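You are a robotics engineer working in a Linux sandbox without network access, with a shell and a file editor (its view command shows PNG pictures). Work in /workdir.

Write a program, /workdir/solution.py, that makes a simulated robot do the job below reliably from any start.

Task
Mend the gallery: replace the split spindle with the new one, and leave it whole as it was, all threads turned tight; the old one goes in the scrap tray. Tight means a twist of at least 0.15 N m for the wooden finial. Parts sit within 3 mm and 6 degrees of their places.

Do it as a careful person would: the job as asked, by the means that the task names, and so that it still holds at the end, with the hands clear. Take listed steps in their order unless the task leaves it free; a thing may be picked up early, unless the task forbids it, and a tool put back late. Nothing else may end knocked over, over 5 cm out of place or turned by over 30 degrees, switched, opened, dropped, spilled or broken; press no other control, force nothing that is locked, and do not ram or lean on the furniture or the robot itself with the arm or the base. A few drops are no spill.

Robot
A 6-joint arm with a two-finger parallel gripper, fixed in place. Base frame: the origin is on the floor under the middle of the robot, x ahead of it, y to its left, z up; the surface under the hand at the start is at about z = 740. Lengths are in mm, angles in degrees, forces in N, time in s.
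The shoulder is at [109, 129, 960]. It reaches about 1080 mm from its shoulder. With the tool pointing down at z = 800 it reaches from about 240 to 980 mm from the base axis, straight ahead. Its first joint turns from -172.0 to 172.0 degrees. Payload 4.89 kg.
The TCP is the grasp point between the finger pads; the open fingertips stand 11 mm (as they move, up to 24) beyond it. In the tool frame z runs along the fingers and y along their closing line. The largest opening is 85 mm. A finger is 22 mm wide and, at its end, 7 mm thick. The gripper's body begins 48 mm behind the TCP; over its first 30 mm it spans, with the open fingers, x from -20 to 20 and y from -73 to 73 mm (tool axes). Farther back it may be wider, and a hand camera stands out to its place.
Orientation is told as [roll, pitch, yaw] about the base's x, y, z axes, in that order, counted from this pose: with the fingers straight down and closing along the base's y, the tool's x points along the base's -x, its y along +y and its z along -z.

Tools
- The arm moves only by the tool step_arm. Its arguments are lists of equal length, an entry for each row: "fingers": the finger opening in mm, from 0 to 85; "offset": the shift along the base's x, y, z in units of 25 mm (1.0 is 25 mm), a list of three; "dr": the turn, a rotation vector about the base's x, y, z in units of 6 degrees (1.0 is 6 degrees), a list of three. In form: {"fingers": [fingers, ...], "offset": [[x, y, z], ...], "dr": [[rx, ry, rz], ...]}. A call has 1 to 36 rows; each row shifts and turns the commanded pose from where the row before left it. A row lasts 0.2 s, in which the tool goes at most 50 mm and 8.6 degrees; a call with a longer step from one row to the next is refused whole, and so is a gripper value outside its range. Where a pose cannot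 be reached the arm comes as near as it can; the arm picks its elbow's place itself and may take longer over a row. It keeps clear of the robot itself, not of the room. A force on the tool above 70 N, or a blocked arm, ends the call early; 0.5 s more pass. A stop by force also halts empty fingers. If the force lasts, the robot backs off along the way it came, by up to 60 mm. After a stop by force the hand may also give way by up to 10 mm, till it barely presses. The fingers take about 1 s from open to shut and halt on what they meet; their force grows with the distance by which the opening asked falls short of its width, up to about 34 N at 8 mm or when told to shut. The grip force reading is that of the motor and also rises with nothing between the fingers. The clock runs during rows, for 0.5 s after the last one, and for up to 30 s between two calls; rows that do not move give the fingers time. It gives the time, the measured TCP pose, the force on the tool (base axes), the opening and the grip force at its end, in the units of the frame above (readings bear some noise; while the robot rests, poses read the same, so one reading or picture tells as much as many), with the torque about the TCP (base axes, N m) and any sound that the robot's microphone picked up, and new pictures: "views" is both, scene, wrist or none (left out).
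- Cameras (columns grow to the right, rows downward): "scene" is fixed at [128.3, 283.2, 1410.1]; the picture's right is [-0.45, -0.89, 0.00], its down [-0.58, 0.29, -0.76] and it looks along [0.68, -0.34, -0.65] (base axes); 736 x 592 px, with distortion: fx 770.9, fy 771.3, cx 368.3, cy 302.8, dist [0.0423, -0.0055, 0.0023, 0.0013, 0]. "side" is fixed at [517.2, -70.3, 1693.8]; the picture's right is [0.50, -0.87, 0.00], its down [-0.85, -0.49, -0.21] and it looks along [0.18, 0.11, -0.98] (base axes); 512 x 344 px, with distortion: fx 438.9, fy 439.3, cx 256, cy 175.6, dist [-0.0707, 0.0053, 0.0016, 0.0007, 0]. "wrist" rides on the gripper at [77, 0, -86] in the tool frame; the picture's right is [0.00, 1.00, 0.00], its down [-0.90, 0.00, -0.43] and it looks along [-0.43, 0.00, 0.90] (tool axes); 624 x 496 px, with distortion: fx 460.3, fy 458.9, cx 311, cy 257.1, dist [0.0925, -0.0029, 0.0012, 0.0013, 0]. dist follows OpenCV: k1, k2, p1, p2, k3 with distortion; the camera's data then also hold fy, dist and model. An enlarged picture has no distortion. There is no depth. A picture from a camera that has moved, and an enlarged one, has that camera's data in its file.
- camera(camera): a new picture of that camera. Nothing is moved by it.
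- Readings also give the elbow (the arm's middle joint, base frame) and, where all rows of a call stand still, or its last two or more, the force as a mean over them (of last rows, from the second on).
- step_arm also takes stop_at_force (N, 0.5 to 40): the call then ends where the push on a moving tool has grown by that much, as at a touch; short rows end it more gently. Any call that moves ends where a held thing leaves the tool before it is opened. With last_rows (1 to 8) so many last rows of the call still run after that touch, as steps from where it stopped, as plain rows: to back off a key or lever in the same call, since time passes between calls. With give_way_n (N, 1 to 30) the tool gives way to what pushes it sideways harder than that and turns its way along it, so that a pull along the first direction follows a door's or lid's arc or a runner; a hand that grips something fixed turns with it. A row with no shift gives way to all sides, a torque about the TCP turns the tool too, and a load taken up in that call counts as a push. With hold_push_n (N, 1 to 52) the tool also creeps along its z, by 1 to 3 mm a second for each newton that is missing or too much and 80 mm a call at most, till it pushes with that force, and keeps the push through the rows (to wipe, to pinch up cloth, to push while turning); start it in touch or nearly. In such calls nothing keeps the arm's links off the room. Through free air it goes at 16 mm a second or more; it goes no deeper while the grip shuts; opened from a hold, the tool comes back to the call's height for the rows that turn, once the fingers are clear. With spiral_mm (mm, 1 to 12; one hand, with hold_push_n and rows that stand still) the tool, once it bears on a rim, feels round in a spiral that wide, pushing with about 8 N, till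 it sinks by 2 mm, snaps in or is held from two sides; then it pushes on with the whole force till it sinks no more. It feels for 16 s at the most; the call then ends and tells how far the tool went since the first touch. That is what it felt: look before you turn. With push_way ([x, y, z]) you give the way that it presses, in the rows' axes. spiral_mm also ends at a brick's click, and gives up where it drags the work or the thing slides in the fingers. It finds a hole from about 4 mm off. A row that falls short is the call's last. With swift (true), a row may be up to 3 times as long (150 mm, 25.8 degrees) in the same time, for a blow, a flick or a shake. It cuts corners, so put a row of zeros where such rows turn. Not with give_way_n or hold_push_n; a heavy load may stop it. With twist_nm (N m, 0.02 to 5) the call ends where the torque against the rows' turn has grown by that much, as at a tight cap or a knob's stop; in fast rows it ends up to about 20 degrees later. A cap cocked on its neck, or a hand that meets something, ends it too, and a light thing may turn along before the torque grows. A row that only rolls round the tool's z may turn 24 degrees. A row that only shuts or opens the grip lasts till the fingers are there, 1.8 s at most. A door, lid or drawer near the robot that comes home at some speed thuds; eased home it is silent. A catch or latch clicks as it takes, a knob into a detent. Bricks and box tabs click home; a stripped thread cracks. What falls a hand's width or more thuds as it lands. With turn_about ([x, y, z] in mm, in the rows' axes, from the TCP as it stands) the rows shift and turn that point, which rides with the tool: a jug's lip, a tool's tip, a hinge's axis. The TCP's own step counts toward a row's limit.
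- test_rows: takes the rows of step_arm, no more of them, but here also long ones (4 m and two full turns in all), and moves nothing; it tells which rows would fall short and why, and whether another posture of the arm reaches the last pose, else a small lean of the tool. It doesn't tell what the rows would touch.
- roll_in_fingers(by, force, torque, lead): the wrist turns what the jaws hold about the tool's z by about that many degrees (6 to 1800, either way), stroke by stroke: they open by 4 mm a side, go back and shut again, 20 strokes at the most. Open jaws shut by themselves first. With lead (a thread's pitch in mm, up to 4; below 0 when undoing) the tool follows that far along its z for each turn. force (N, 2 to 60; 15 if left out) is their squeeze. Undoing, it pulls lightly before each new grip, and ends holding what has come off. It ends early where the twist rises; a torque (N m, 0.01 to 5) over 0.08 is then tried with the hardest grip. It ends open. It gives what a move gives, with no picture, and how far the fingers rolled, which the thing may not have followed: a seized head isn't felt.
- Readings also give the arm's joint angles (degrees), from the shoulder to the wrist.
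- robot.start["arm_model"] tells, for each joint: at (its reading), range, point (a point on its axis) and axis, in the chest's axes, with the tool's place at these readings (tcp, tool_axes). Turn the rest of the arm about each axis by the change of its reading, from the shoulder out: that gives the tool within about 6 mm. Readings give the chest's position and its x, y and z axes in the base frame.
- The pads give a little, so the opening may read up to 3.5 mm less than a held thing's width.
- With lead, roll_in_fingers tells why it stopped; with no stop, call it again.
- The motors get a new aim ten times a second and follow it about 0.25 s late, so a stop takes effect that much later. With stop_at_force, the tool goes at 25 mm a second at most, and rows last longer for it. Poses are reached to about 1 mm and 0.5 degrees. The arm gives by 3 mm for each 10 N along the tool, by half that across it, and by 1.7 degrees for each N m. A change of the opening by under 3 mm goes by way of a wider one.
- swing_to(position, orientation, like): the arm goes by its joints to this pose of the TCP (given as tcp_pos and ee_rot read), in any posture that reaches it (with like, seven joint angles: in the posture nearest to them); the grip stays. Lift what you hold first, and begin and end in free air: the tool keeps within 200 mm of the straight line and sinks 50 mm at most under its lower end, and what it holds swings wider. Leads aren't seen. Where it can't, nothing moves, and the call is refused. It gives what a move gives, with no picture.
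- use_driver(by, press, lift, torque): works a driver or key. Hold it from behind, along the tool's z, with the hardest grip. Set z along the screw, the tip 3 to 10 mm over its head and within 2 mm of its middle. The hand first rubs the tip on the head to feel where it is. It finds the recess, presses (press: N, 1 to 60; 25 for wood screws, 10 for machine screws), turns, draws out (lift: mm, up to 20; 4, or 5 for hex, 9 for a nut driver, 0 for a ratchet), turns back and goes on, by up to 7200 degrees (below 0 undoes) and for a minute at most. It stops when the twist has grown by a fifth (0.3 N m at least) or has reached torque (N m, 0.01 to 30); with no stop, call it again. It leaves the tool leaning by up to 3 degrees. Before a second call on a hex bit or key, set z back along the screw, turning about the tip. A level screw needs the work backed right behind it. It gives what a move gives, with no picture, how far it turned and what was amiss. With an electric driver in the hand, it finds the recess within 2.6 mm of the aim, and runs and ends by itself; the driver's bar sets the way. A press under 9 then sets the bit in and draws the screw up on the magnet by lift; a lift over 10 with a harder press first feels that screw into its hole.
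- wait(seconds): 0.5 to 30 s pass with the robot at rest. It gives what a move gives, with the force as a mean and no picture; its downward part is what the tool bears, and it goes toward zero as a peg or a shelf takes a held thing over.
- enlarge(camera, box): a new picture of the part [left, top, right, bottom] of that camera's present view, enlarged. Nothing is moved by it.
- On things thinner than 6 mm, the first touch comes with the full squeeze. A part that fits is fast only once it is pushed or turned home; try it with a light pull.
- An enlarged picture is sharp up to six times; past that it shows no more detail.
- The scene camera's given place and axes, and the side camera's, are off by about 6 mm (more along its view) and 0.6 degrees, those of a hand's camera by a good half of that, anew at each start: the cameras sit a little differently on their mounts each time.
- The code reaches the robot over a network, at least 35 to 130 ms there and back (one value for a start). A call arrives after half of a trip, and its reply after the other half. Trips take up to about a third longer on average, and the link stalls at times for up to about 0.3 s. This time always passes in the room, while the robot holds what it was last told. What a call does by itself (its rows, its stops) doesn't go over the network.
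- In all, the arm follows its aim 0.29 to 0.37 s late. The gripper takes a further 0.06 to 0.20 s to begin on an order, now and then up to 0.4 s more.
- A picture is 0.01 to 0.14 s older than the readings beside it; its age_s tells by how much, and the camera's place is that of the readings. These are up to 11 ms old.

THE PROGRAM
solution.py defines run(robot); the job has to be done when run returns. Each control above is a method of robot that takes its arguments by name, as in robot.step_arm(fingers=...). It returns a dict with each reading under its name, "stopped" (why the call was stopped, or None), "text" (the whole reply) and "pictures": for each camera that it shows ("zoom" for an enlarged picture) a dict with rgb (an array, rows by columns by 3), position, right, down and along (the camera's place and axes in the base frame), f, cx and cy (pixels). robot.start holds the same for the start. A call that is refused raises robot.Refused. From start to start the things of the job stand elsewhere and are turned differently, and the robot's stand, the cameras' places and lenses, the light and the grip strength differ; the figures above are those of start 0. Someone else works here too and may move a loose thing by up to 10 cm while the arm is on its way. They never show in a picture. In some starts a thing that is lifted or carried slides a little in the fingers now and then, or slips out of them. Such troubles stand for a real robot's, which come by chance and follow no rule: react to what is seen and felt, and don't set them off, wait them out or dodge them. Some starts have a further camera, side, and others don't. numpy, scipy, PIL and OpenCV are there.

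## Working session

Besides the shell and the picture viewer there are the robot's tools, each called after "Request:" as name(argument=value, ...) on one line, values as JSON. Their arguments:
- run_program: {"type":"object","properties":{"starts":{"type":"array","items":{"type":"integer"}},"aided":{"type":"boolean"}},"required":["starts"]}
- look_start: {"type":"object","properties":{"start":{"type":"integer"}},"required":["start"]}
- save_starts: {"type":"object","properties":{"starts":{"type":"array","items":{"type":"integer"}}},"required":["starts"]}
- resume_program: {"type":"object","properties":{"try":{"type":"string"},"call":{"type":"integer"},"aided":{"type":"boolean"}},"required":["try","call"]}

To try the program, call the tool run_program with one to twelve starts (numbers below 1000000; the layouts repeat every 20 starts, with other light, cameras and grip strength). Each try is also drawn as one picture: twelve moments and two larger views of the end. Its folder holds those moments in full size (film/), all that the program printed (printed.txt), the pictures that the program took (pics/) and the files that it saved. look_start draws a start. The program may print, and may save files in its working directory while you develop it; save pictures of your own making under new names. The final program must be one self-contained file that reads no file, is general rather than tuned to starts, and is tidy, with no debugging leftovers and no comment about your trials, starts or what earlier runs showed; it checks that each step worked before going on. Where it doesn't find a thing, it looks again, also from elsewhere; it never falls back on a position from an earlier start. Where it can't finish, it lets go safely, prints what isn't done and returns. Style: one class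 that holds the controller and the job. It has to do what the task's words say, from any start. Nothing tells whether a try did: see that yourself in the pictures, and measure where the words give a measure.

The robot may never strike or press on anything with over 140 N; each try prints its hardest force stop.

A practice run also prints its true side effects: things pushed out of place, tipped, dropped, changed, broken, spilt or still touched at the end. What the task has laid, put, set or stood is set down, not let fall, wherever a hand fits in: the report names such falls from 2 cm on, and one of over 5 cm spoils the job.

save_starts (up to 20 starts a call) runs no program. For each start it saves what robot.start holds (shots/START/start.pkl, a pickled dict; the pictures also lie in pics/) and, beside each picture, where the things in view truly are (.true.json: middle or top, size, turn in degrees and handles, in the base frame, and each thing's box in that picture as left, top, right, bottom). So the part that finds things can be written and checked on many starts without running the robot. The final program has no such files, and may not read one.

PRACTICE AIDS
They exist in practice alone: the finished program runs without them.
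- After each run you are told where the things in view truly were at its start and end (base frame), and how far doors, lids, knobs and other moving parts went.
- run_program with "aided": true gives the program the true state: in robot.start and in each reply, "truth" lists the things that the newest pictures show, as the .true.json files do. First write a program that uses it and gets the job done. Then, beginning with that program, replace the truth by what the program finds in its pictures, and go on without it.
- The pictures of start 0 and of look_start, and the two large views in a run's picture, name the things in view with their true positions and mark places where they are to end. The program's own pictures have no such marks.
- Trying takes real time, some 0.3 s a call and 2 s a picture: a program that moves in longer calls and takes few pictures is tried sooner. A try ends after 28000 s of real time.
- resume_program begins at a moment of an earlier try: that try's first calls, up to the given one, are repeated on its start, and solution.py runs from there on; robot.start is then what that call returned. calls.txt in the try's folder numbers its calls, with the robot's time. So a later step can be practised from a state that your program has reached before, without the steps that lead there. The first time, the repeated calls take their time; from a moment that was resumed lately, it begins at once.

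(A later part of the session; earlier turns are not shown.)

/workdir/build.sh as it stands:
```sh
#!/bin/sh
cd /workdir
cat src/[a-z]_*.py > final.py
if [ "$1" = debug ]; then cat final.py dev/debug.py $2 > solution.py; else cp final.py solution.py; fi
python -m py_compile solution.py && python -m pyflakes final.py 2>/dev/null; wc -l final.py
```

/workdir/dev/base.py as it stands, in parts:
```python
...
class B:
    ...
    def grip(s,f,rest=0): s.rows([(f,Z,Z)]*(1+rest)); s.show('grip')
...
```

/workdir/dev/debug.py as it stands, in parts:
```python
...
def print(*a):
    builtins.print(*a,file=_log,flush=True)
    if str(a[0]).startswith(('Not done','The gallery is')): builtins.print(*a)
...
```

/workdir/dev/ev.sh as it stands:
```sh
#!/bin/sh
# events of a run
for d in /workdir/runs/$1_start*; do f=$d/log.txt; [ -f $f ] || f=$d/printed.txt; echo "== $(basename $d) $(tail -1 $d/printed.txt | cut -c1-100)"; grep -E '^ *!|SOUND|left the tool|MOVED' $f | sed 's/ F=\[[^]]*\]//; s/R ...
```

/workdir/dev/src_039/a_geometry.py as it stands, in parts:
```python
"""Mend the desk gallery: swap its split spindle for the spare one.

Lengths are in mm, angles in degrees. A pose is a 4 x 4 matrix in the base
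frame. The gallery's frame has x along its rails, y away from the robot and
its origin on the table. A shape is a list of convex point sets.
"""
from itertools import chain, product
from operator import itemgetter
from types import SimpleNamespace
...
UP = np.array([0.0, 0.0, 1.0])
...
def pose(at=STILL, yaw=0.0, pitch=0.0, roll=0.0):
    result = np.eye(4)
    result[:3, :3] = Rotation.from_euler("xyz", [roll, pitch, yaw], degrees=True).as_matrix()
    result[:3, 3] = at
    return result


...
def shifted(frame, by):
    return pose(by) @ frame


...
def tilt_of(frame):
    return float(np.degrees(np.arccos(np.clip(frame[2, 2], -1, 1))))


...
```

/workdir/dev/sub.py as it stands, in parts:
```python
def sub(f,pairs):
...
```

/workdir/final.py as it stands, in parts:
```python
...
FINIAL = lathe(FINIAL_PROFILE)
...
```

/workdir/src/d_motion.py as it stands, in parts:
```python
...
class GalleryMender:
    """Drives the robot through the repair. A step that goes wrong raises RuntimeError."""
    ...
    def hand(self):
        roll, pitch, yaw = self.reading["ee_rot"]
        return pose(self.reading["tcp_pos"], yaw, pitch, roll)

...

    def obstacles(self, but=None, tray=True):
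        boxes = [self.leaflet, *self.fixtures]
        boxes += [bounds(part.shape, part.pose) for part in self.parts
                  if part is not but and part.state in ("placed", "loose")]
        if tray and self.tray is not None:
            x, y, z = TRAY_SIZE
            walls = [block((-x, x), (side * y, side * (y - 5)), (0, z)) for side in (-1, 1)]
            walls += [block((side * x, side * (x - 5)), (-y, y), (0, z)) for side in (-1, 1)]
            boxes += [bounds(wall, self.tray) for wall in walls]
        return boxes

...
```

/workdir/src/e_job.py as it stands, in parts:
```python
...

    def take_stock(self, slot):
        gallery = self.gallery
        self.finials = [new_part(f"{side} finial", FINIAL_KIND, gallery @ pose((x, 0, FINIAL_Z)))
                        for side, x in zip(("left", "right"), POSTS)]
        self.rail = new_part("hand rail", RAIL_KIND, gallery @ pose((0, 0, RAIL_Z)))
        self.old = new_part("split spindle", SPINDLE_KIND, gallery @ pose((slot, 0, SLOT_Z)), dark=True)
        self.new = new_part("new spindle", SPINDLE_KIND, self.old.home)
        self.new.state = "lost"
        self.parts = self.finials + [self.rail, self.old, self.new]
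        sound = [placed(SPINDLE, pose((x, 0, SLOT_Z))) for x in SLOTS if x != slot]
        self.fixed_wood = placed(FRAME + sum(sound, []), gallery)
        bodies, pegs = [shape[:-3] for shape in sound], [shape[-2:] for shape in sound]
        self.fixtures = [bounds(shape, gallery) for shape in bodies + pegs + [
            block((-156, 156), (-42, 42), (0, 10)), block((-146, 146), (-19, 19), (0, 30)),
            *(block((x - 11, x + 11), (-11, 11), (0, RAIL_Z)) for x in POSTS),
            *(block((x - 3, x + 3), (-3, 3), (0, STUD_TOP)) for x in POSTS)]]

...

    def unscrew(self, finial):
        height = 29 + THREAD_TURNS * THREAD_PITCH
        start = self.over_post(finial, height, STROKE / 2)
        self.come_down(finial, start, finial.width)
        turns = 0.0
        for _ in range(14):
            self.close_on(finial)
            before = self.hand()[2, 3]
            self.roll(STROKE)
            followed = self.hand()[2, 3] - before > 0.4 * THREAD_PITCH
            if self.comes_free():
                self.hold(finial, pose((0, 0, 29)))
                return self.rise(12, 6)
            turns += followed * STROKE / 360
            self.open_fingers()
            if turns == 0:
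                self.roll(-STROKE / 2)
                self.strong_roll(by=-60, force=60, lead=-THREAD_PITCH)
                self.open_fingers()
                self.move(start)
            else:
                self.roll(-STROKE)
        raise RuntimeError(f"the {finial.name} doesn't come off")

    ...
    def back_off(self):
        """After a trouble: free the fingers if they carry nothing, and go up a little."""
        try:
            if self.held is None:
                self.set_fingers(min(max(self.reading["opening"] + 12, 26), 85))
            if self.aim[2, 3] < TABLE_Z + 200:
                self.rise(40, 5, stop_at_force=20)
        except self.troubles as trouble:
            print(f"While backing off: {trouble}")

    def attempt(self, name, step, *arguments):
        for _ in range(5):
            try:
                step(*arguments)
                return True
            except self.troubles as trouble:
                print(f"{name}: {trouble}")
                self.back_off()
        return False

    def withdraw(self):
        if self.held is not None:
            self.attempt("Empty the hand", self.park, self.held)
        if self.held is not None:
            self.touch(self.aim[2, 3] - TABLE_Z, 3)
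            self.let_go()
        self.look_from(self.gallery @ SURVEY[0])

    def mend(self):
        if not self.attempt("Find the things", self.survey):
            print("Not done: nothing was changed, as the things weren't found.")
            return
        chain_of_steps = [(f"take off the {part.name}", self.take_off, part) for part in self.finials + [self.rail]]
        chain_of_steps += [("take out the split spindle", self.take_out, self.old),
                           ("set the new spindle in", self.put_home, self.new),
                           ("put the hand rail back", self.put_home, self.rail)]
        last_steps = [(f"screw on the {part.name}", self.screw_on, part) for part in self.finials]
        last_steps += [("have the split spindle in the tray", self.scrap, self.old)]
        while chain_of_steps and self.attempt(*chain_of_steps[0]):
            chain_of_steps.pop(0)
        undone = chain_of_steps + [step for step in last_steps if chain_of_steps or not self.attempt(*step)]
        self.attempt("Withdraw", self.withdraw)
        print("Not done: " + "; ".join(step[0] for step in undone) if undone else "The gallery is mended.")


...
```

Request:
run_program(starts=[836,837,838,839,840,841,842,843], aided=true)

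```text
start 836: the program ran to its end; ended at 865 s after 499 calls; force stops 0; side effects: none; picture: runs/048_start836/film.png
truly, at the start (base frame, mm): spindle middle [605.0, -198.0, 803.0], turned -90.0 degrees; spindle middle [485.0, -110.0, 794.0], turned -90.0 degrees; spindle middle [605.0, -270.0, 803.0], turned -90.0 degrees; spindle middle [605.0, -306.0, 803.0], turned -90.0 degrees; spindle middle [605.0, -342.0, 803.0], turned -90.0 degrees; gallery hand rail middle [605.0, -270.0, 848.0], turned -90.0 degrees; wooden finial middle [605.0, -160.0, 875.0], turned -90.0 degrees; wooden finial middle [605.0, -380.0, 875.0], turned -90.0 degrees; split spindle middle [605.0, -234.0, 803.0], turned -90.0 degrees; scrap tray top [509.0, -409.0, 744.0], turned 3.0 degrees; scrap tray middle [509.0, -409.0, 753.0], turned 3.0 degrees
truly, at the end (base frame, mm): spindle middle [605.0, -198.0, 803.0], turned -90.0 degrees; spindle middle [605.0, -234.0, 803.0], turned -90.0 degrees; spindle middle [605.0, -270.0, 803.0], turned -90.0 degrees; spindle middle [605.0, -306.0, 803.0], turned -90.0 degrees; spindle middle [605.0, -342.0, 803.0], turned -90.0 degrees; gallery hand rail middle [605.0, -270.0, 848.0], turned -90.0 degrees; wooden finial middle [605.0, -160.0, 875.0], turned 67.0 degrees; wooden finial middle [605.0, -380.0, 875.0], turned 73.0 degrees; split spindle middle [507.0, -406.0, 751.0], turned 0.0 degrees; scrap tray top [509.0, -410.0, 744.0], turned 3.0 degrees; scrap tray middle [509.0, -410.0, 753.0], turned 3.0 degrees; gallery leaflet middle [837.0, -396.0, 873.0], turned -97.0 degrees
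The gallery is mended.

start 837: the program ran to its end; ended at 819 s after 449 calls; force stops 0; side effects: none; picture: runs/048_start837/film.png
truly, at the start (base frame, mm): spindle middle [248.0, 605.0, 803.0], turned 0.0 degrees; spindle middle [160.0, 485.0, 794.0], turned 0.0 degrees; spindle middle [320.0, 605.0, 803.0], turned 0.0 degrees; spindle middle [356.0, 605.0, 803.0], turned 0.0 degrees; spindle middle [392.0, 605.0, 803.0], turned 0.0 degrees; gallery hand rail middle [320.0, 605.0, 848.0], turned 0.0 degrees; wooden finial middle [210.0, 605.0, 875.0], turned 0.0 degrees; wooden finial middle [430.0, 605.0, 875.0], turned 0.0 degrees; split spindle middle [284.0, 605.0, 803.0], turned 0.0 degrees; scrap tray top [288.0, 448.0, 744.0], turned -83.0 degrees; scrap tray middle [288.0, 448.0, 753.0], turned -83.0 degrees
truly, at the end (base frame, mm): spindle middle [248.0, 605.0, 803.0], turned 0.0 degrees; spindle middle [284.0, 605.0, 803.0], turned 0.0 degrees; spindle middle [320.0, 605.0, 803.0], turned 0.0 degrees; spindle middle [356.0, 605.0, 803.0], turned 0.0 degrees; spindle middle [392.0, 605.0, 803.0], turned 0.0 degrees; gallery hand rail middle [321.0, 605.0, 848.0], turned 0.0 degrees; wooden finial middle [210.0, 605.0, 875.0], turned 167.0 degrees; wooden finial middle [430.0, 605.0, 875.0], turned 65.0 degrees; split spindle middle [288.0, 453.0, 751.0], turned -83.0 degrees; scrap tray top [288.0, 448.0, 744.0], turned -83.0 degrees; scrap tray middle [288.0, 448.0, 753.0], turned -83.0 degrees; gallery leaflet middle [466.0, 912.0, 873.0], turned -13.0 degrees
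The gallery is mended.

start 838: the program ran to its end; ended at 851 s after 482 calls; force stops 0; side effects: none; picture: runs/048_start838/film.png
truly, at the start (base frame, mm): spindle middle [298.0, 655.0, 803.0], turned 0.0 degrees; spindle middle [210.0, 535.0, 794.0], turned 0.0 degrees; spindle middle [370.0, 655.0, 803.0], turned 0.0 degrees; spindle middle [406.0, 655.0, 803.0], turned 0.0 degrees; spindle middle [442.0, 655.0, 803.0], turned 0.0 degrees; gallery hand rail middle [370.0, 655.0, 848.0], turned 0.0 degrees; wooden finial middle [260.0, 655.0, 875.0], turned 0.0 degrees; wooden finial middle [480.0, 655.0, 875.0], turned 0.0 degrees; split spindle middle [334.0, 655.0, 803.0], turned 0.0 degrees; scrap tray top [610.0, 585.0, 744.0], turned 0.0 degrees
truly, at the end (base frame, mm): spindle middle [298.0, 655.0, 803.0], turned 0.0 degrees; spindle middle [334.0, 655.0, 803.0], turned 1.0 degrees; spindle middle [370.0, 655.0, 803.0], turned 0.0 degrees; spindle middle [406.0, 655.0, 803.0], turned 0.0 degrees; spindle middle [442.0, 655.0, 803.0], turned 0.0 degrees; gallery hand rail middle [370.0, 655.0, 848.0], turned 0.0 degrees; wooden finial middle [260.0, 655.0, 875.0], turned 159.0 degrees; wooden finial middle [480.0, 655.0, 875.0], turned 149.0 degrees; split spindle middle [611.0, 584.0, 751.0], turned 172.0 degrees; scrap tray top [610.0, 585.0, 744.0], turned 0.0 degrees; scrap tray middle [610.0, 585.0, 753.0], turned 0.0 degrees; gallery leaflet middle [449.0, 877.0, 873.0], turned -12.0 degrees
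The gallery is mended.

start 839: the program ran to its end; ended at 863 s after 483 calls; force stops 0; side effects: none; picture: runs/048_start839/film.png
truly, at the start (base frame, mm): spindle middle [398.0, 605.0, 803.0], turned 0.0 degrees; spindle middle [310.0, 485.0, 794.0], turned 0.0 degrees; spindle middle [470.0, 605.0, 803.0], turned 0.0 degrees; spindle middle [506.0, 605.0, 803.0], turned 0.0 degrees; spindle middle [542.0, 605.0, 803.0], turned 0.0 degrees; gallery hand rail middle [470.0, 605.0, 848.0], turned 0.0 degrees; wooden finial middle [360.0, 605.0, 875.0], turned 0.0 degrees; wooden finial middle [580.0, 605.0, 875.0], turned 0.0 degrees; split spindle middle [434.0, 605.0, 803.0], turned 0.0 degrees; scrap tray top [710.0, 535.0, 744.0], turned 0.0 degrees
truly, at the end (base frame, mm): spindle middle [398.0, 605.0, 803.0], turned 0.0 degrees; spindle middle [434.0, 605.0, 803.0], turned 0.0 degrees; spindle middle [470.0, 605.0, 803.0], turned 0.0 degrees; spindle middle [506.0, 605.0, 803.0], turned 0.0 degrees; spindle middle [542.0, 605.0, 803.0], turned 0.0 degrees; gallery hand rail middle [471.0, 605.0, 848.0], turned 0.0 degrees; wooden finial middle [360.0, 605.0, 875.0], turned 159.0 degrees; wooden finial middle [580.0, 605.0, 875.0], turned 157.0 degrees; split spindle middle [710.0, 533.0, 751.0], turned 43.0 degrees; scrap tray top [710.0, 535.0, 744.0], turned 0.0 degrees; scrap tray middle [710.0, 535.0, 753.0], turned 0.0 degrees; gallery leaflet middle [515.0, 845.0, 873.0], turned 11.0 degrees
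The gallery is mended.

start 840: the program ran to its end; ended at 818 s after 464 calls; force stops 0; side effects: none; picture: runs/048_start840/film.png
truly, at the start (base frame, mm): spindle middle [639.0, 146.0, 803.0], turned -45.0 degrees; spindle middle [491.0, 124.0, 794.0], turned -45.0 degrees; spindle middle [689.0, 95.0, 803.0], turned -45.0 degrees; spindle middle [715.0, 70.0, 803.0], turned -45.0 degrees; spindle middle [740.0, 45.0, 803.0], turned -45.0 degrees; gallery hand rail middle [689.0, 95.0, 848.0], turned -45.0 degrees; wooden finial middle [612.0, 173.0, 875.0], turned -45.0 degrees; wooden finial middle [767.0, 18.0, 875.0], turned -45.0 degrees; split spindle middle [664.0, 121.0, 803.0], turned -45.0 degrees; scrap tray top [810.0, -124.0, 744.0], turned -45.0 degrees
truly, at the end (base frame, mm): spindle middle [639.0, 146.0, 803.0], turned -45.0 degrees; spindle middle [664.0, 121.0, 803.0], turned -42.0 degrees; spindle middle [689.0, 95.0, 803.0], turned -45.0 degrees; spindle middle [715.0, 70.0, 803.0], turned -45.0 degrees; spindle middle [740.0, 45.0, 803.0], turned -45.0 degrees; gallery hand rail middle [690.0, 95.0, 848.0], turned -45.0 degrees; wooden finial middle [612.0, 173.0, 875.0], turned 112.0 degrees; wooden finial middle [767.0, 18.0, 875.0], turned 115.0 degrees; split spindle middle [813.0, -128.0, 751.0], turned 135.0 degrees; scrap tray top [810.0, -124.0, 744.0], turned -45.0 degrees; gallery leaflet middle [908.0, 177.0, 873.0], turned -61.0 degrees; scrap tray middle [810.0, -124.0, 753.0], turned -45.0 degrees
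The gallery is mended.

start 841: the program ran to its end; ended at 851 s after 489 calls; force stops 0; side effects: none; picture: runs/048_start841/film.png
truly, at the start (base frame, mm): spindle middle [198.0, 655.0, 803.0], turned 0.0 degrees; spindle middle [110.0, 535.0, 794.0], turned 0.0 degrees; spindle middle [270.0, 655.0, 803.0], turned 0.0 degrees; spindle middle [306.0, 655.0, 803.0], turned 0.0 degrees; spindle middle [342.0, 655.0, 803.0], turned 0.0 degrees; gallery hand rail middle [270.0, 655.0, 848.0], turned 0.0 degrees; wooden finial middle [160.0, 655.0, 875.0], turned 0.0 degrees; wooden finial middle [380.0, 655.0, 875.0], turned 0.0 degrees; split spindle middle [234.0, 655.0, 803.0], turned 0.0 degrees; scrap tray top [420.0, 569.0, 744.0], turned -86.0 degrees; scrap tray middle [420.0, 569.0, 753.0], turned -86.0 degrees
truly, at the end (base frame, mm): spindle middle [198.0, 655.0, 803.0], turned 0.0 degrees; spindle middle [234.0, 655.0, 803.0], turned 0.0 degrees; spindle middle [270.0, 655.0, 803.0], turned 0.0 degrees; spindle middle [306.0, 655.0, 803.0], turned 0.0 degrees; spindle middle [342.0, 655.0, 803.0], turned 0.0 degrees; gallery hand rail middle [270.0, 654.0, 848.0], turned 0.0 degrees; wooden finial middle [160.0, 655.0, 875.0], turned 50.0 degrees; wooden finial middle [380.0, 655.0, 875.0], turned 154.0 degrees; split spindle middle [417.0, 570.0, 751.0], turned -82.0 degrees; scrap tray top [421.0, 569.0, 744.0], turned -86.0 degrees; scrap tray middle [421.0, 569.0, 753.0], turned -86.0 degrees; gallery leaflet middle [437.0, 867.0, 873.0], turned -14.0 degrees
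The gallery is mended.

start 842: the program ran to its end; ended at 833 s after 475 calls; force stops 0; side effects: none; picture: runs/048_start842/film.png
truly, at the start (base frame, mm): spindle middle [298.0, 605.0, 803.0], turned 0.0 degrees; spindle middle [210.0, 485.0, 794.0], turned 0.0 degrees; spindle middle [370.0, 605.0, 803.0], turned 0.0 degrees; spindle middle [406.0, 605.0, 803.0], turned 0.0 degrees; spindle middle [442.0, 605.0, 803.0], turned 0.0 degrees; gallery hand rail middle [370.0, 605.0, 848.0], turned 0.0 degrees; wooden finial middle [260.0, 605.0, 875.0], turned 0.0 degrees; wooden finial middle [480.0, 605.0, 875.0], turned 0.0 degrees; split spindle middle [334.0, 605.0, 803.0], turned 0.0 degrees; scrap tray top [291.0, 471.0, 744.0], turned 5.0 degrees; scrap tray middle [291.0, 471.0, 753.0], turned 5.0 degrees
truly, at the end (base frame, mm): spindle middle [298.0, 605.0, 803.0], turned 0.0 degrees; spindle middle [334.0, 605.0, 803.0], turned 0.0 degrees; spindle middle [370.0, 605.0, 803.0], turned 0.0 degrees; spindle middle [406.0, 605.0, 803.0], turned 0.0 degrees; spindle middle [442.0, 605.0, 803.0], turned 0.0 degrees; gallery hand rail middle [371.0, 605.0, 848.0], turned 0.0 degrees; wooden finial middle [260.0, 605.0, 875.0], turned 70.0 degrees; wooden finial middle [480.0, 605.0, 875.0], turned 158.0 degrees; split spindle middle [291.0, 469.0, 751.0], turned 177.0 degrees; scrap tray top [291.0, 471.0, 744.0], turned 5.0 degrees; scrap tray middle [291.0, 471.0, 753.0], turned 5.0 degrees; gallery leaflet middle [403.0, 891.0, 873.0], turned -2.0 degrees
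The gallery is mended.

start 843: the program ran to its end; ended at 827 s after 469 calls; force stops 0; side effects: none; picture: runs/048_start843/film.png
truly, at the start (base frame, mm): spindle middle [639.0, 76.0, 803.0], turned -45.0 degrees; spindle middle [491.0, 53.0, 794.0], turned -45.0 degrees; spindle middle [689.0, 25.0, 803.0], turned -45.0 degrees; spindle middle [715.0, -1.0, 803.0], turned -45.0 degrees; spindle middle [740.0, -26.0, 803.0], turned -45.0 degrees; gallery hand rail middle [689.0, 25.0, 848.0], turned -45.0 degrees; wooden finial middle [612.0, 103.0, 875.0], turned -45.0 degrees; wooden finial middle [767.0, -53.0, 875.0], turned -45.0 degrees; split spindle middle [664.0, 50.0, 803.0], turned -45.0 degrees; scrap tray top [827.0, -129.0, 744.0], turned 129.0 degrees; scrap tray middle [827.0, -129.0, 753.0], turned 129.0 degrees; gallery leaflet middle [898.0, 103.0, 873.0], turned -40.0 degrees
truly, at the end (base frame, mm): spindle middle [639.0, 76.0, 803.0], turned -45.0 degrees; spindle middle [664.0, 50.0, 803.0], turned -46.0 degrees; spindle middle [689.0, 25.0, 803.0], turned -45.0 degrees; spindle middle [715.0, -1.0, 803.0], turned -45.0 degrees; spindle middle [740.0, -26.0, 803.0], turned -45.0 degrees; gallery hand rail middle [689.0, 25.0, 848.0], turned -45.0 degrees; wooden finial middle [612.0, 103.0, 875.0], turned 14.0 degrees; wooden finial middle [767.0, -53.0, 875.0], turned 110.0 degrees; split spindle middle [828.0, -132.0, 751.0], turned 139.0 degrees; scrap tray top [827.0, -129.0, 744.0], turned 129.0 degrees; scrap tray middle [827.0, -129.0, 753.0], turned 129.0 degrees; gallery leaflet middle [898.0, 103.0, 873.0], turned -40.0 degrees
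The gallery is mended.
```

```bash
cd /workdir; grep -H TIGHT runs/048_*/log.txt | sed 's/runs.048_start//;s/.log.txt:TIGHT//' ; dev/ev.sh 048 | grep -v '^==' | cut -c1-170; grep -c strong_roll runs/048_*/log.txt | tr '\n' ' '
```

```text
836 left finial 0.25@0 0.20@0 0.21@0 0.19@1 0.23@1 0.12@1 0.11@1 0.06@1 0.13@1 0.12@1 0.21@2 0.28@3
836 right finial 0.09@1 0.09@1 0.11@1 0.18@1 0.19@1 0.18@2 0.23@4 0.14@5 0.19@7
837 left finial 0.24@2 0.07@4 0.17@5 0.15@8
837 right finial 0.37@1 0.26@3 0.39@5 0.30@6
838 left finial 0.27@0 0.23@0 0.24@1 0.21@1 0.24@1 0.14@1 0.16@1 0.14@1 0.08@2 0.09@2 0.20@2 0.33@2
838 right finial 0.32@0 0.37@0 0.31@0 0.27@1 0.16@1 0.20@1 0.15@1 0.17@2 0.11@2 0.12@2 0.11@2 0.11@2
839 left finial 0.29@1 0.31@2 0.29@3 0.30@4 0.22@6
839 right finial 0.11@0 0.18@0 0.24@0 0.09@1 0.30@2 0.27@3 0.28@5 0.22@7
840 left finial 0.33@1 0.26@2 0.29@4 0.17@6
840 right finial 0.16@0 0.15@0 0.12@0 0.03@0 0.13@0 0.22@0 0.18@1 0.31@1 0.20@3 0.28@5 0.18@7
841 left finial 0.30@0 0.35@1 0.31@1 0.25@1 0.23@2 0.25@2 0.19@2 0.15@2 0.11@2 0.10@2 0.12@2 0.21@3
841 right finial 0.28@0 0.40@1 0.26@1 0.25@1 0.20@2 0.22@2 0.17@2 0.10@2 0.13@2 0.18@2 0.06@2 0.09@2
842 left finial 0.32@0 0.33@1 0.19@1 0.16@1 0.29@1 0.20@2 0.15@2 0.24@2 0.15@2 0.12@2 0.08@2 0.15@2
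842 right finial 0.18@0 0.21@0 0.24@1 0.21@2 0.25@4 0.23@6
843 left finial 0.33@1 0.28@3 0.25@5 0.08@7
843 right finial 0.23@0 0.18@1 -0.06@1 0.16@1 0.17@1 0.09@1 0.09@1 0.16@1 0.27@1 0.28@2 0.27@3 0.21@5
      STOP step_arm stopped in row 18: the held thing left the tool; the commanded pose is now the measured one
!pick['hand rail', '', '', 13.0] t=298.9 call=161 hand=[-35.1  -0.1 152.9] y0.0 t0.1 o=0.0 ('the hand rail slipped from the fingers')
 !pick['hand rail', '', '', 13.0] t=437.5 call=251 hand=[-15.9 -89.7  35.9] y-0.4 t0.2 o=39.2 ("a move fell short: stopped in row 5: the force on the tool changed by as m
!put_home['hand rail'] t=437.5 call=251 hand=[-15.9 -89.7  35.9] y-0.4 t0.2 o=39.2 ("a move fell short: stopped in row 5: the force on the tool changed by as much as was 
runs/048_start836/log.txt:6 runs/048_start837/log.txt:6 runs/048_start838/log.txt:6 runs/048_start839/log.txt:6 runs/048_start840/log.txt:6 runs/048_start841/log.txt:6 runs/048_start842/log.txt:6 runs/048_start843/log.txt:6 
```

```bash
cd /workdir && python - <<'EOF'
import sys
sys.path.insert(0,'dev')
from sub import sub
sub('src/a_geometry.py',[
('''"""Mend the desk gallery: swap its split spindle for the spare one.

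''','''"""Mend the desk gallery: swap its split spindle for the spare one.

The robot unscrews both finials, lifts the hand rail off, lays the split spindle
in the scrap tray, sets the spare one in, puts the rail back and screws the
finials tight. Things are found by fitting their shapes to pictures, parts are
set down by feel, and a step that goes wrong is tried again.

''')])
sub('src/d_motion.py',[
('''    def obstacles(self, but=None, tray=True):
''','''    def obstacles(self, but=None, tray=True):
        """Boxes around all that stands on the table, but for one part."""
''')])
sub('src/e_job.py',[
('''    def take_stock(self, slot):
''','''    def take_stock(self, slot):
        """Put the parts that will be handled on record, and what stays fixed."""
'''),
('''    def unscrew(self, finial):
''','''    def unscrew(self, finial):
        """Undo a finial stroke by stroke until it comes free in the hand; a hard grip breaks it loose."""
'''),
('''    def withdraw(self):
''','''    def withdraw(self):
        """Set down what is still held, and take the hand clear."""
'''),
('''    def mend(self):
''','''    def mend(self):
        """Do the steps in order. Each of the chain needs the one before; the last ones don't."""
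'''),
('''    def attempt(self, name, step, *arguments):
''','''    def attempt(self, name, step, *arguments):
        """Try a step a few times; True once it worked."""
'''),
('self.attempt("Empty the hand"','self.attempt("empty the hand"'),
('self.attempt("Find the things"','self.attempt("find the things"'),
('self.attempt("Withdraw"','self.attempt("withdraw"'),
('print(f"While backing off: {trouble}")','print(f"Trying to back off: {trouble}")'),
('print(f"{name}: {trouble}")','print(f"Trying to {name}: {trouble}")'),
])
EOF
cat > dev/inject2.py <<'EOF'

_pick=GalleryMender.pick; _cg=GalleryMender.check_grip; _done=set(); _skip=[0]
def pick(m,part,frame,grip,play):
    if part.shape is FINIAL and part.name not in _done and tilt_of(frame)<5:
        _done.add(part.name); print('INJECT high grip',part.name)
        _pick(m,part,frame,SimpleNamespace(width=grip.width,hand=grip.hand@pose((0,0,9))),play)
        m.in_hand=shifted(m.in_hand,9*UP); _skip[0]=1 if 'left' in part.name else 2
    else: _pick(m,part,frame,grip,play)
def check_grip(m):
    if _skip[0]: _skip[0]-=1
    else: _cg(m)
GalleryMender.pick=pick; GalleryMender.check_grip=check_grip
EOF
./build.sh debug dev/inject2.py
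```

```text
1587 final.py
```

Request:
run_program(starts=[844,847], aided=true)

```text
start 844: the program ran to its end; ended at 958 s after 494 calls; force stops 0; side effects: none; picture: runs/049_start844/film.png
truly, at the start (base frame, mm): spindle middle [348.0, 505.0, 803.0], turned 0.0 degrees; spindle middle [260.0, 385.0, 794.0], turned 0.0 degrees; spindle middle [420.0, 505.0, 803.0], turned 0.0 degrees; spindle middle [456.0, 505.0, 803.0], turned 0.0 degrees; spindle middle [492.0, 505.0, 803.0], turned 0.0 degrees; gallery hand rail middle [420.0, 505.0, 848.0], turned 0.0 degrees; wooden finial middle [310.0, 505.0, 875.0], turned 0.0 degrees; wooden finial middle [530.0, 505.0, 875.0], turned 0.0 degrees; split spindle middle [384.0, 505.0, 803.0], turned 0.0 degrees; scrap tray top [660.0, 435.0, 744.0], turned 0.0 degrees
truly, at the end (base frame, mm): spindle middle [348.0, 505.0, 803.0], turned 0.0 degrees; spindle middle [384.0, 505.0, 803.0], turned 2.0 degrees; spindle middle [420.0, 505.0, 803.0], turned 0.0 degrees; spindle middle [456.0, 505.0, 803.0], turned 0.0 degrees; spindle middle [492.0, 505.0, 803.0], turned 0.0 degrees; gallery hand rail middle [420.0, 505.0, 848.0], turned 0.0 degrees; wooden finial middle [310.0, 505.0, 875.0], turned 149.0 degrees; wooden finial middle [530.0, 505.0, 875.0], turned 142.0 degrees; split spindle middle [665.0, 434.0, 751.0], turned 178.0 degrees; scrap tray top [660.0, 435.0, 744.0], turned 0.0 degrees; scrap tray middle [660.0, 435.0, 753.0], turned 0.0 degrees
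The gallery is mended.

start 847: the program ran to its end; ended at 877 s after 473 calls; force stops 0; side effects: none; picture: runs/049_start847/film.png
truly, at the start (base frame, mm): spindle middle [655.0, -248.0, 803.0], turned -90.0 degrees; spindle middle [535.0, -160.0, 794.0], turned -90.0 degrees; spindle middle [655.0, -320.0, 803.0], turned -90.0 degrees; spindle middle [655.0, -356.0, 803.0], turned -90.0 degrees; spindle middle [655.0, -392.0, 803.0], turned -90.0 degrees; gallery hand rail middle [655.0, -320.0, 848.0], turned -90.0 degrees; wooden finial middle [655.0, -210.0, 875.0], turned -90.0 degrees; wooden finial middle [655.0, -430.0, 875.0], turned -90.0 degrees; split spindle middle [655.0, -284.0, 803.0], turned -90.0 degrees; scrap tray top [585.0, -560.0, 744.0], turned -90.0 degrees; scrap tray middle [585.0, -560.0, 753.0], turned -90.0 degrees
truly, at the end (base frame, mm): spindle middle [655.0, -248.0, 803.0], turned -90.0 degrees; spindle middle [655.0, -284.0, 803.0], turned -90.0 degrees; spindle middle [655.0, -320.0, 803.0], turned -90.0 degrees; spindle middle [655.0, -356.0, 803.0], turned -90.0 degrees; spindle middle [655.0, -392.0, 803.0], turned -90.0 degrees; gallery hand rail middle [655.0, -319.0, 848.0], turned -90.0 degrees; wooden finial middle [655.0, -210.0, 875.0], turned 61.0 degrees; wooden finial middle [655.0, -430.0, 875.0], turned 59.0 degrees; split spindle middle [584.0, -559.0, 751.0], turned -83.0 degrees; scrap tray top [585.0, -560.0, 744.0], turned -90.0 degrees; gallery leaflet middle [838.0, -347.0, 873.0], turned -80.0 degrees; scrap tray middle [585.0, -560.0, 753.0], turned -90.0 degrees
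The gallery is mended.
```

```bash
cd /workdir && for s in 844 847; do echo == $s; sed -n '/INJECT/,$p' runs/049_start$s/log.txt | grep "INJECT\|^Trying\|touch\[\|check_grip\|held truth\|^screw_on" | cut -c1-75 | sed 's/t=[0-9.]* call=[0-9]*//'; done
```

```text
== 844
INJECT high grip left finial
      held truth wooden finial [  0.1  -0.5 -10. ] 1 0
  check_grip[]  hand=[-108.5    1.   174.8] y-143.2 t0.4 o=
Trying to screw on the left finial: the left finial has shifted in the fing
      held truth wooden finial [ 0.4 -0.7 -1.3] 1 0
  check_grip[]  hand=[ -90.6 -127.3   76.1] y89.9 t0.5 o=23
  touch[55, 3]  hand=[ -90.5 -127.8   38.1] y89.9 t0.5 o=23
      held truth wooden finial [ 0.3  0.3 -0.6] 0 0
 check_grip[]  hand=[ -90.7 -128.6   54. ] y90.1 t0.1 o=23.
      held truth wooden finial [ 0.2 -0.2 -0.2] 0 0
  check_grip[]  hand=[-110.2   -0.3  174.6] y-143.2 t0.0 o=
  touch[20, 4]  hand=[-110.6   -0.1  150.6] y-143.3 t0.0 o=
screw_on['left finial']  hand=[ -69.3 -103.2  148. ] y90.1 
INJECT high grip right finial
  touch[20, 4]  hand=[110.5   0.3 159.3] y-157.3 t0.2 o=24.
Trying to screw on the right finial: the right finial has shifted in the fi
      held truth wooden finial [ 1.  -0.4 -2.1] 0 0
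  check_grip[]  hand=[ 111.5 -129.7   75.7] y90.0 t0.2 o=24
  touch[55, 3]  hand=[ 110.2 -129.2   38.1] y90.0 t0.1 o=24
      held truth wooden finial [ 0.1  0.1 -1.4] 0 0
 check_grip[]  hand=[ 110.1 -129.1   55.1] y90.0 t0.1 o=23.
      held truth wooden finial [ 0.8 -0.  -1.9] 0 0
  check_grip[]  hand=[111.   -0.4 173.6] y-157.2 t0.1 o=23.
  touch[20, 4]  hand=[110.5   0.6 150.2] y-157.0 t0.1 o=23.
screw_on['right finial']  hand=[ 148.5 -100.3  149.7] y89.9
== 847
INJECT high grip left finial
      held truth wooden finial [ -0.1  -0.5 -10.5] 0 0
  check_grip[]  hand=[-109.3    0.1  173.5] y-134.8 t0.1 o=
Trying to screw on the left finial: the left finial has shifted in the fing
      held truth wooden finial [ 0.2  0.1 -2. ] 0 0
  check_grip[]  hand=[ -89.3 -130.    74.1] y90.3 t0.3 o=23
  touch[55, 3]  hand=[ -89.  -129.2   37.7] y90.3 t0.2 o=23
      held truth wooden finial [-0.4 -0.1 -1.2] 0 0
 check_grip[]  hand=[ -87.1 -128.4   53.7] y89.8 t0.1 o=23.
      held truth wooden finial [-0.7  0.4 -1.4] 0 0
  check_grip[]  hand=[-109.3    0.3  173.9] y-135.0 t0.3 o=
  touch[20, 4]  hand=[-109.4    1.   151.9] y-135.0 t0.2 o=
screw_on['left finial']  hand=[-71.4 -99.3 149.5] y90.1 t45
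INJECT high grip right finial
  touch[20, 4]  hand=[109.2  -0.  158.6] y-149.3 t0.1 o=24.
Trying to screw on the right finial: the right finial has shifted in the fi
      held truth wooden finial [-1.1 -0.  -2.3] 0 0
  check_grip[]  hand=[ 109.  -131.1   75.3] y89.7 t0.1 o=24
  touch[55, 3]  hand=[ 109.8 -131.2   37.6] y89.7 t0.0 o=24
      held truth wooden finial [ 0.1 -0.  -0.5] 0 0
 check_grip[]  hand=[ 110.  -132.4   54.3] y89.7 t0.1 o=23.
      held truth wooden finial [-0.   0.4 -0.9] 0 0
  check_grip[]  hand=[109.2   0.5 174.7] y-149.7 t0.0 o=23.
  touch[20, 4]  hand=[109.8   0.1 150. ] y-149.7 t0.0 o=23.
screw_on['right finial']  hand=[ 150.2 -100.8  149.2] y90.2
```

```bash
cd /workdir && ./build.sh && cp -r src dev/src_050 && cmp final.py solution.py && awk 'length>120' solution.py | wc -l; grep -n -i "truth\|open(\|pickle\|debug\|trial\|imwrite" solution.py; grep -n "^ *#" solution.py | cut -c1-130
```

```text
1587 final.py
0
28:# ---------------------------------------------------------------- geometry
100:# --------------------------------------------------------------- the parts
133:# width: what the fingers read on it; falls: the pitch and roll in which it may come to rest;
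134:# rests: those in which it is set down, the most useful first.
234:# ----------------------------------------------------------------- the arm
236:# The hand's frame is the pose that the readings give: z up the fingers, y along their closing line.
241:# Poses of the hand in the gallery's frame from which the wrist camera is calibrated.
244:# Offsets of the hand for the views in which a loose part is measured.
329:# ------------------------------------------------------------------ vision
672:# ----------------------------------------------------------------- the job
692:    # ---- moving
799:    # ---- keeping clear
854:    # ---- looking
899:    # ---- finding things
1094:    # ---- taking and setting down
1332:    # ---- the threads
1439:    # ---- the steps
1536:    # ---- the whole
```

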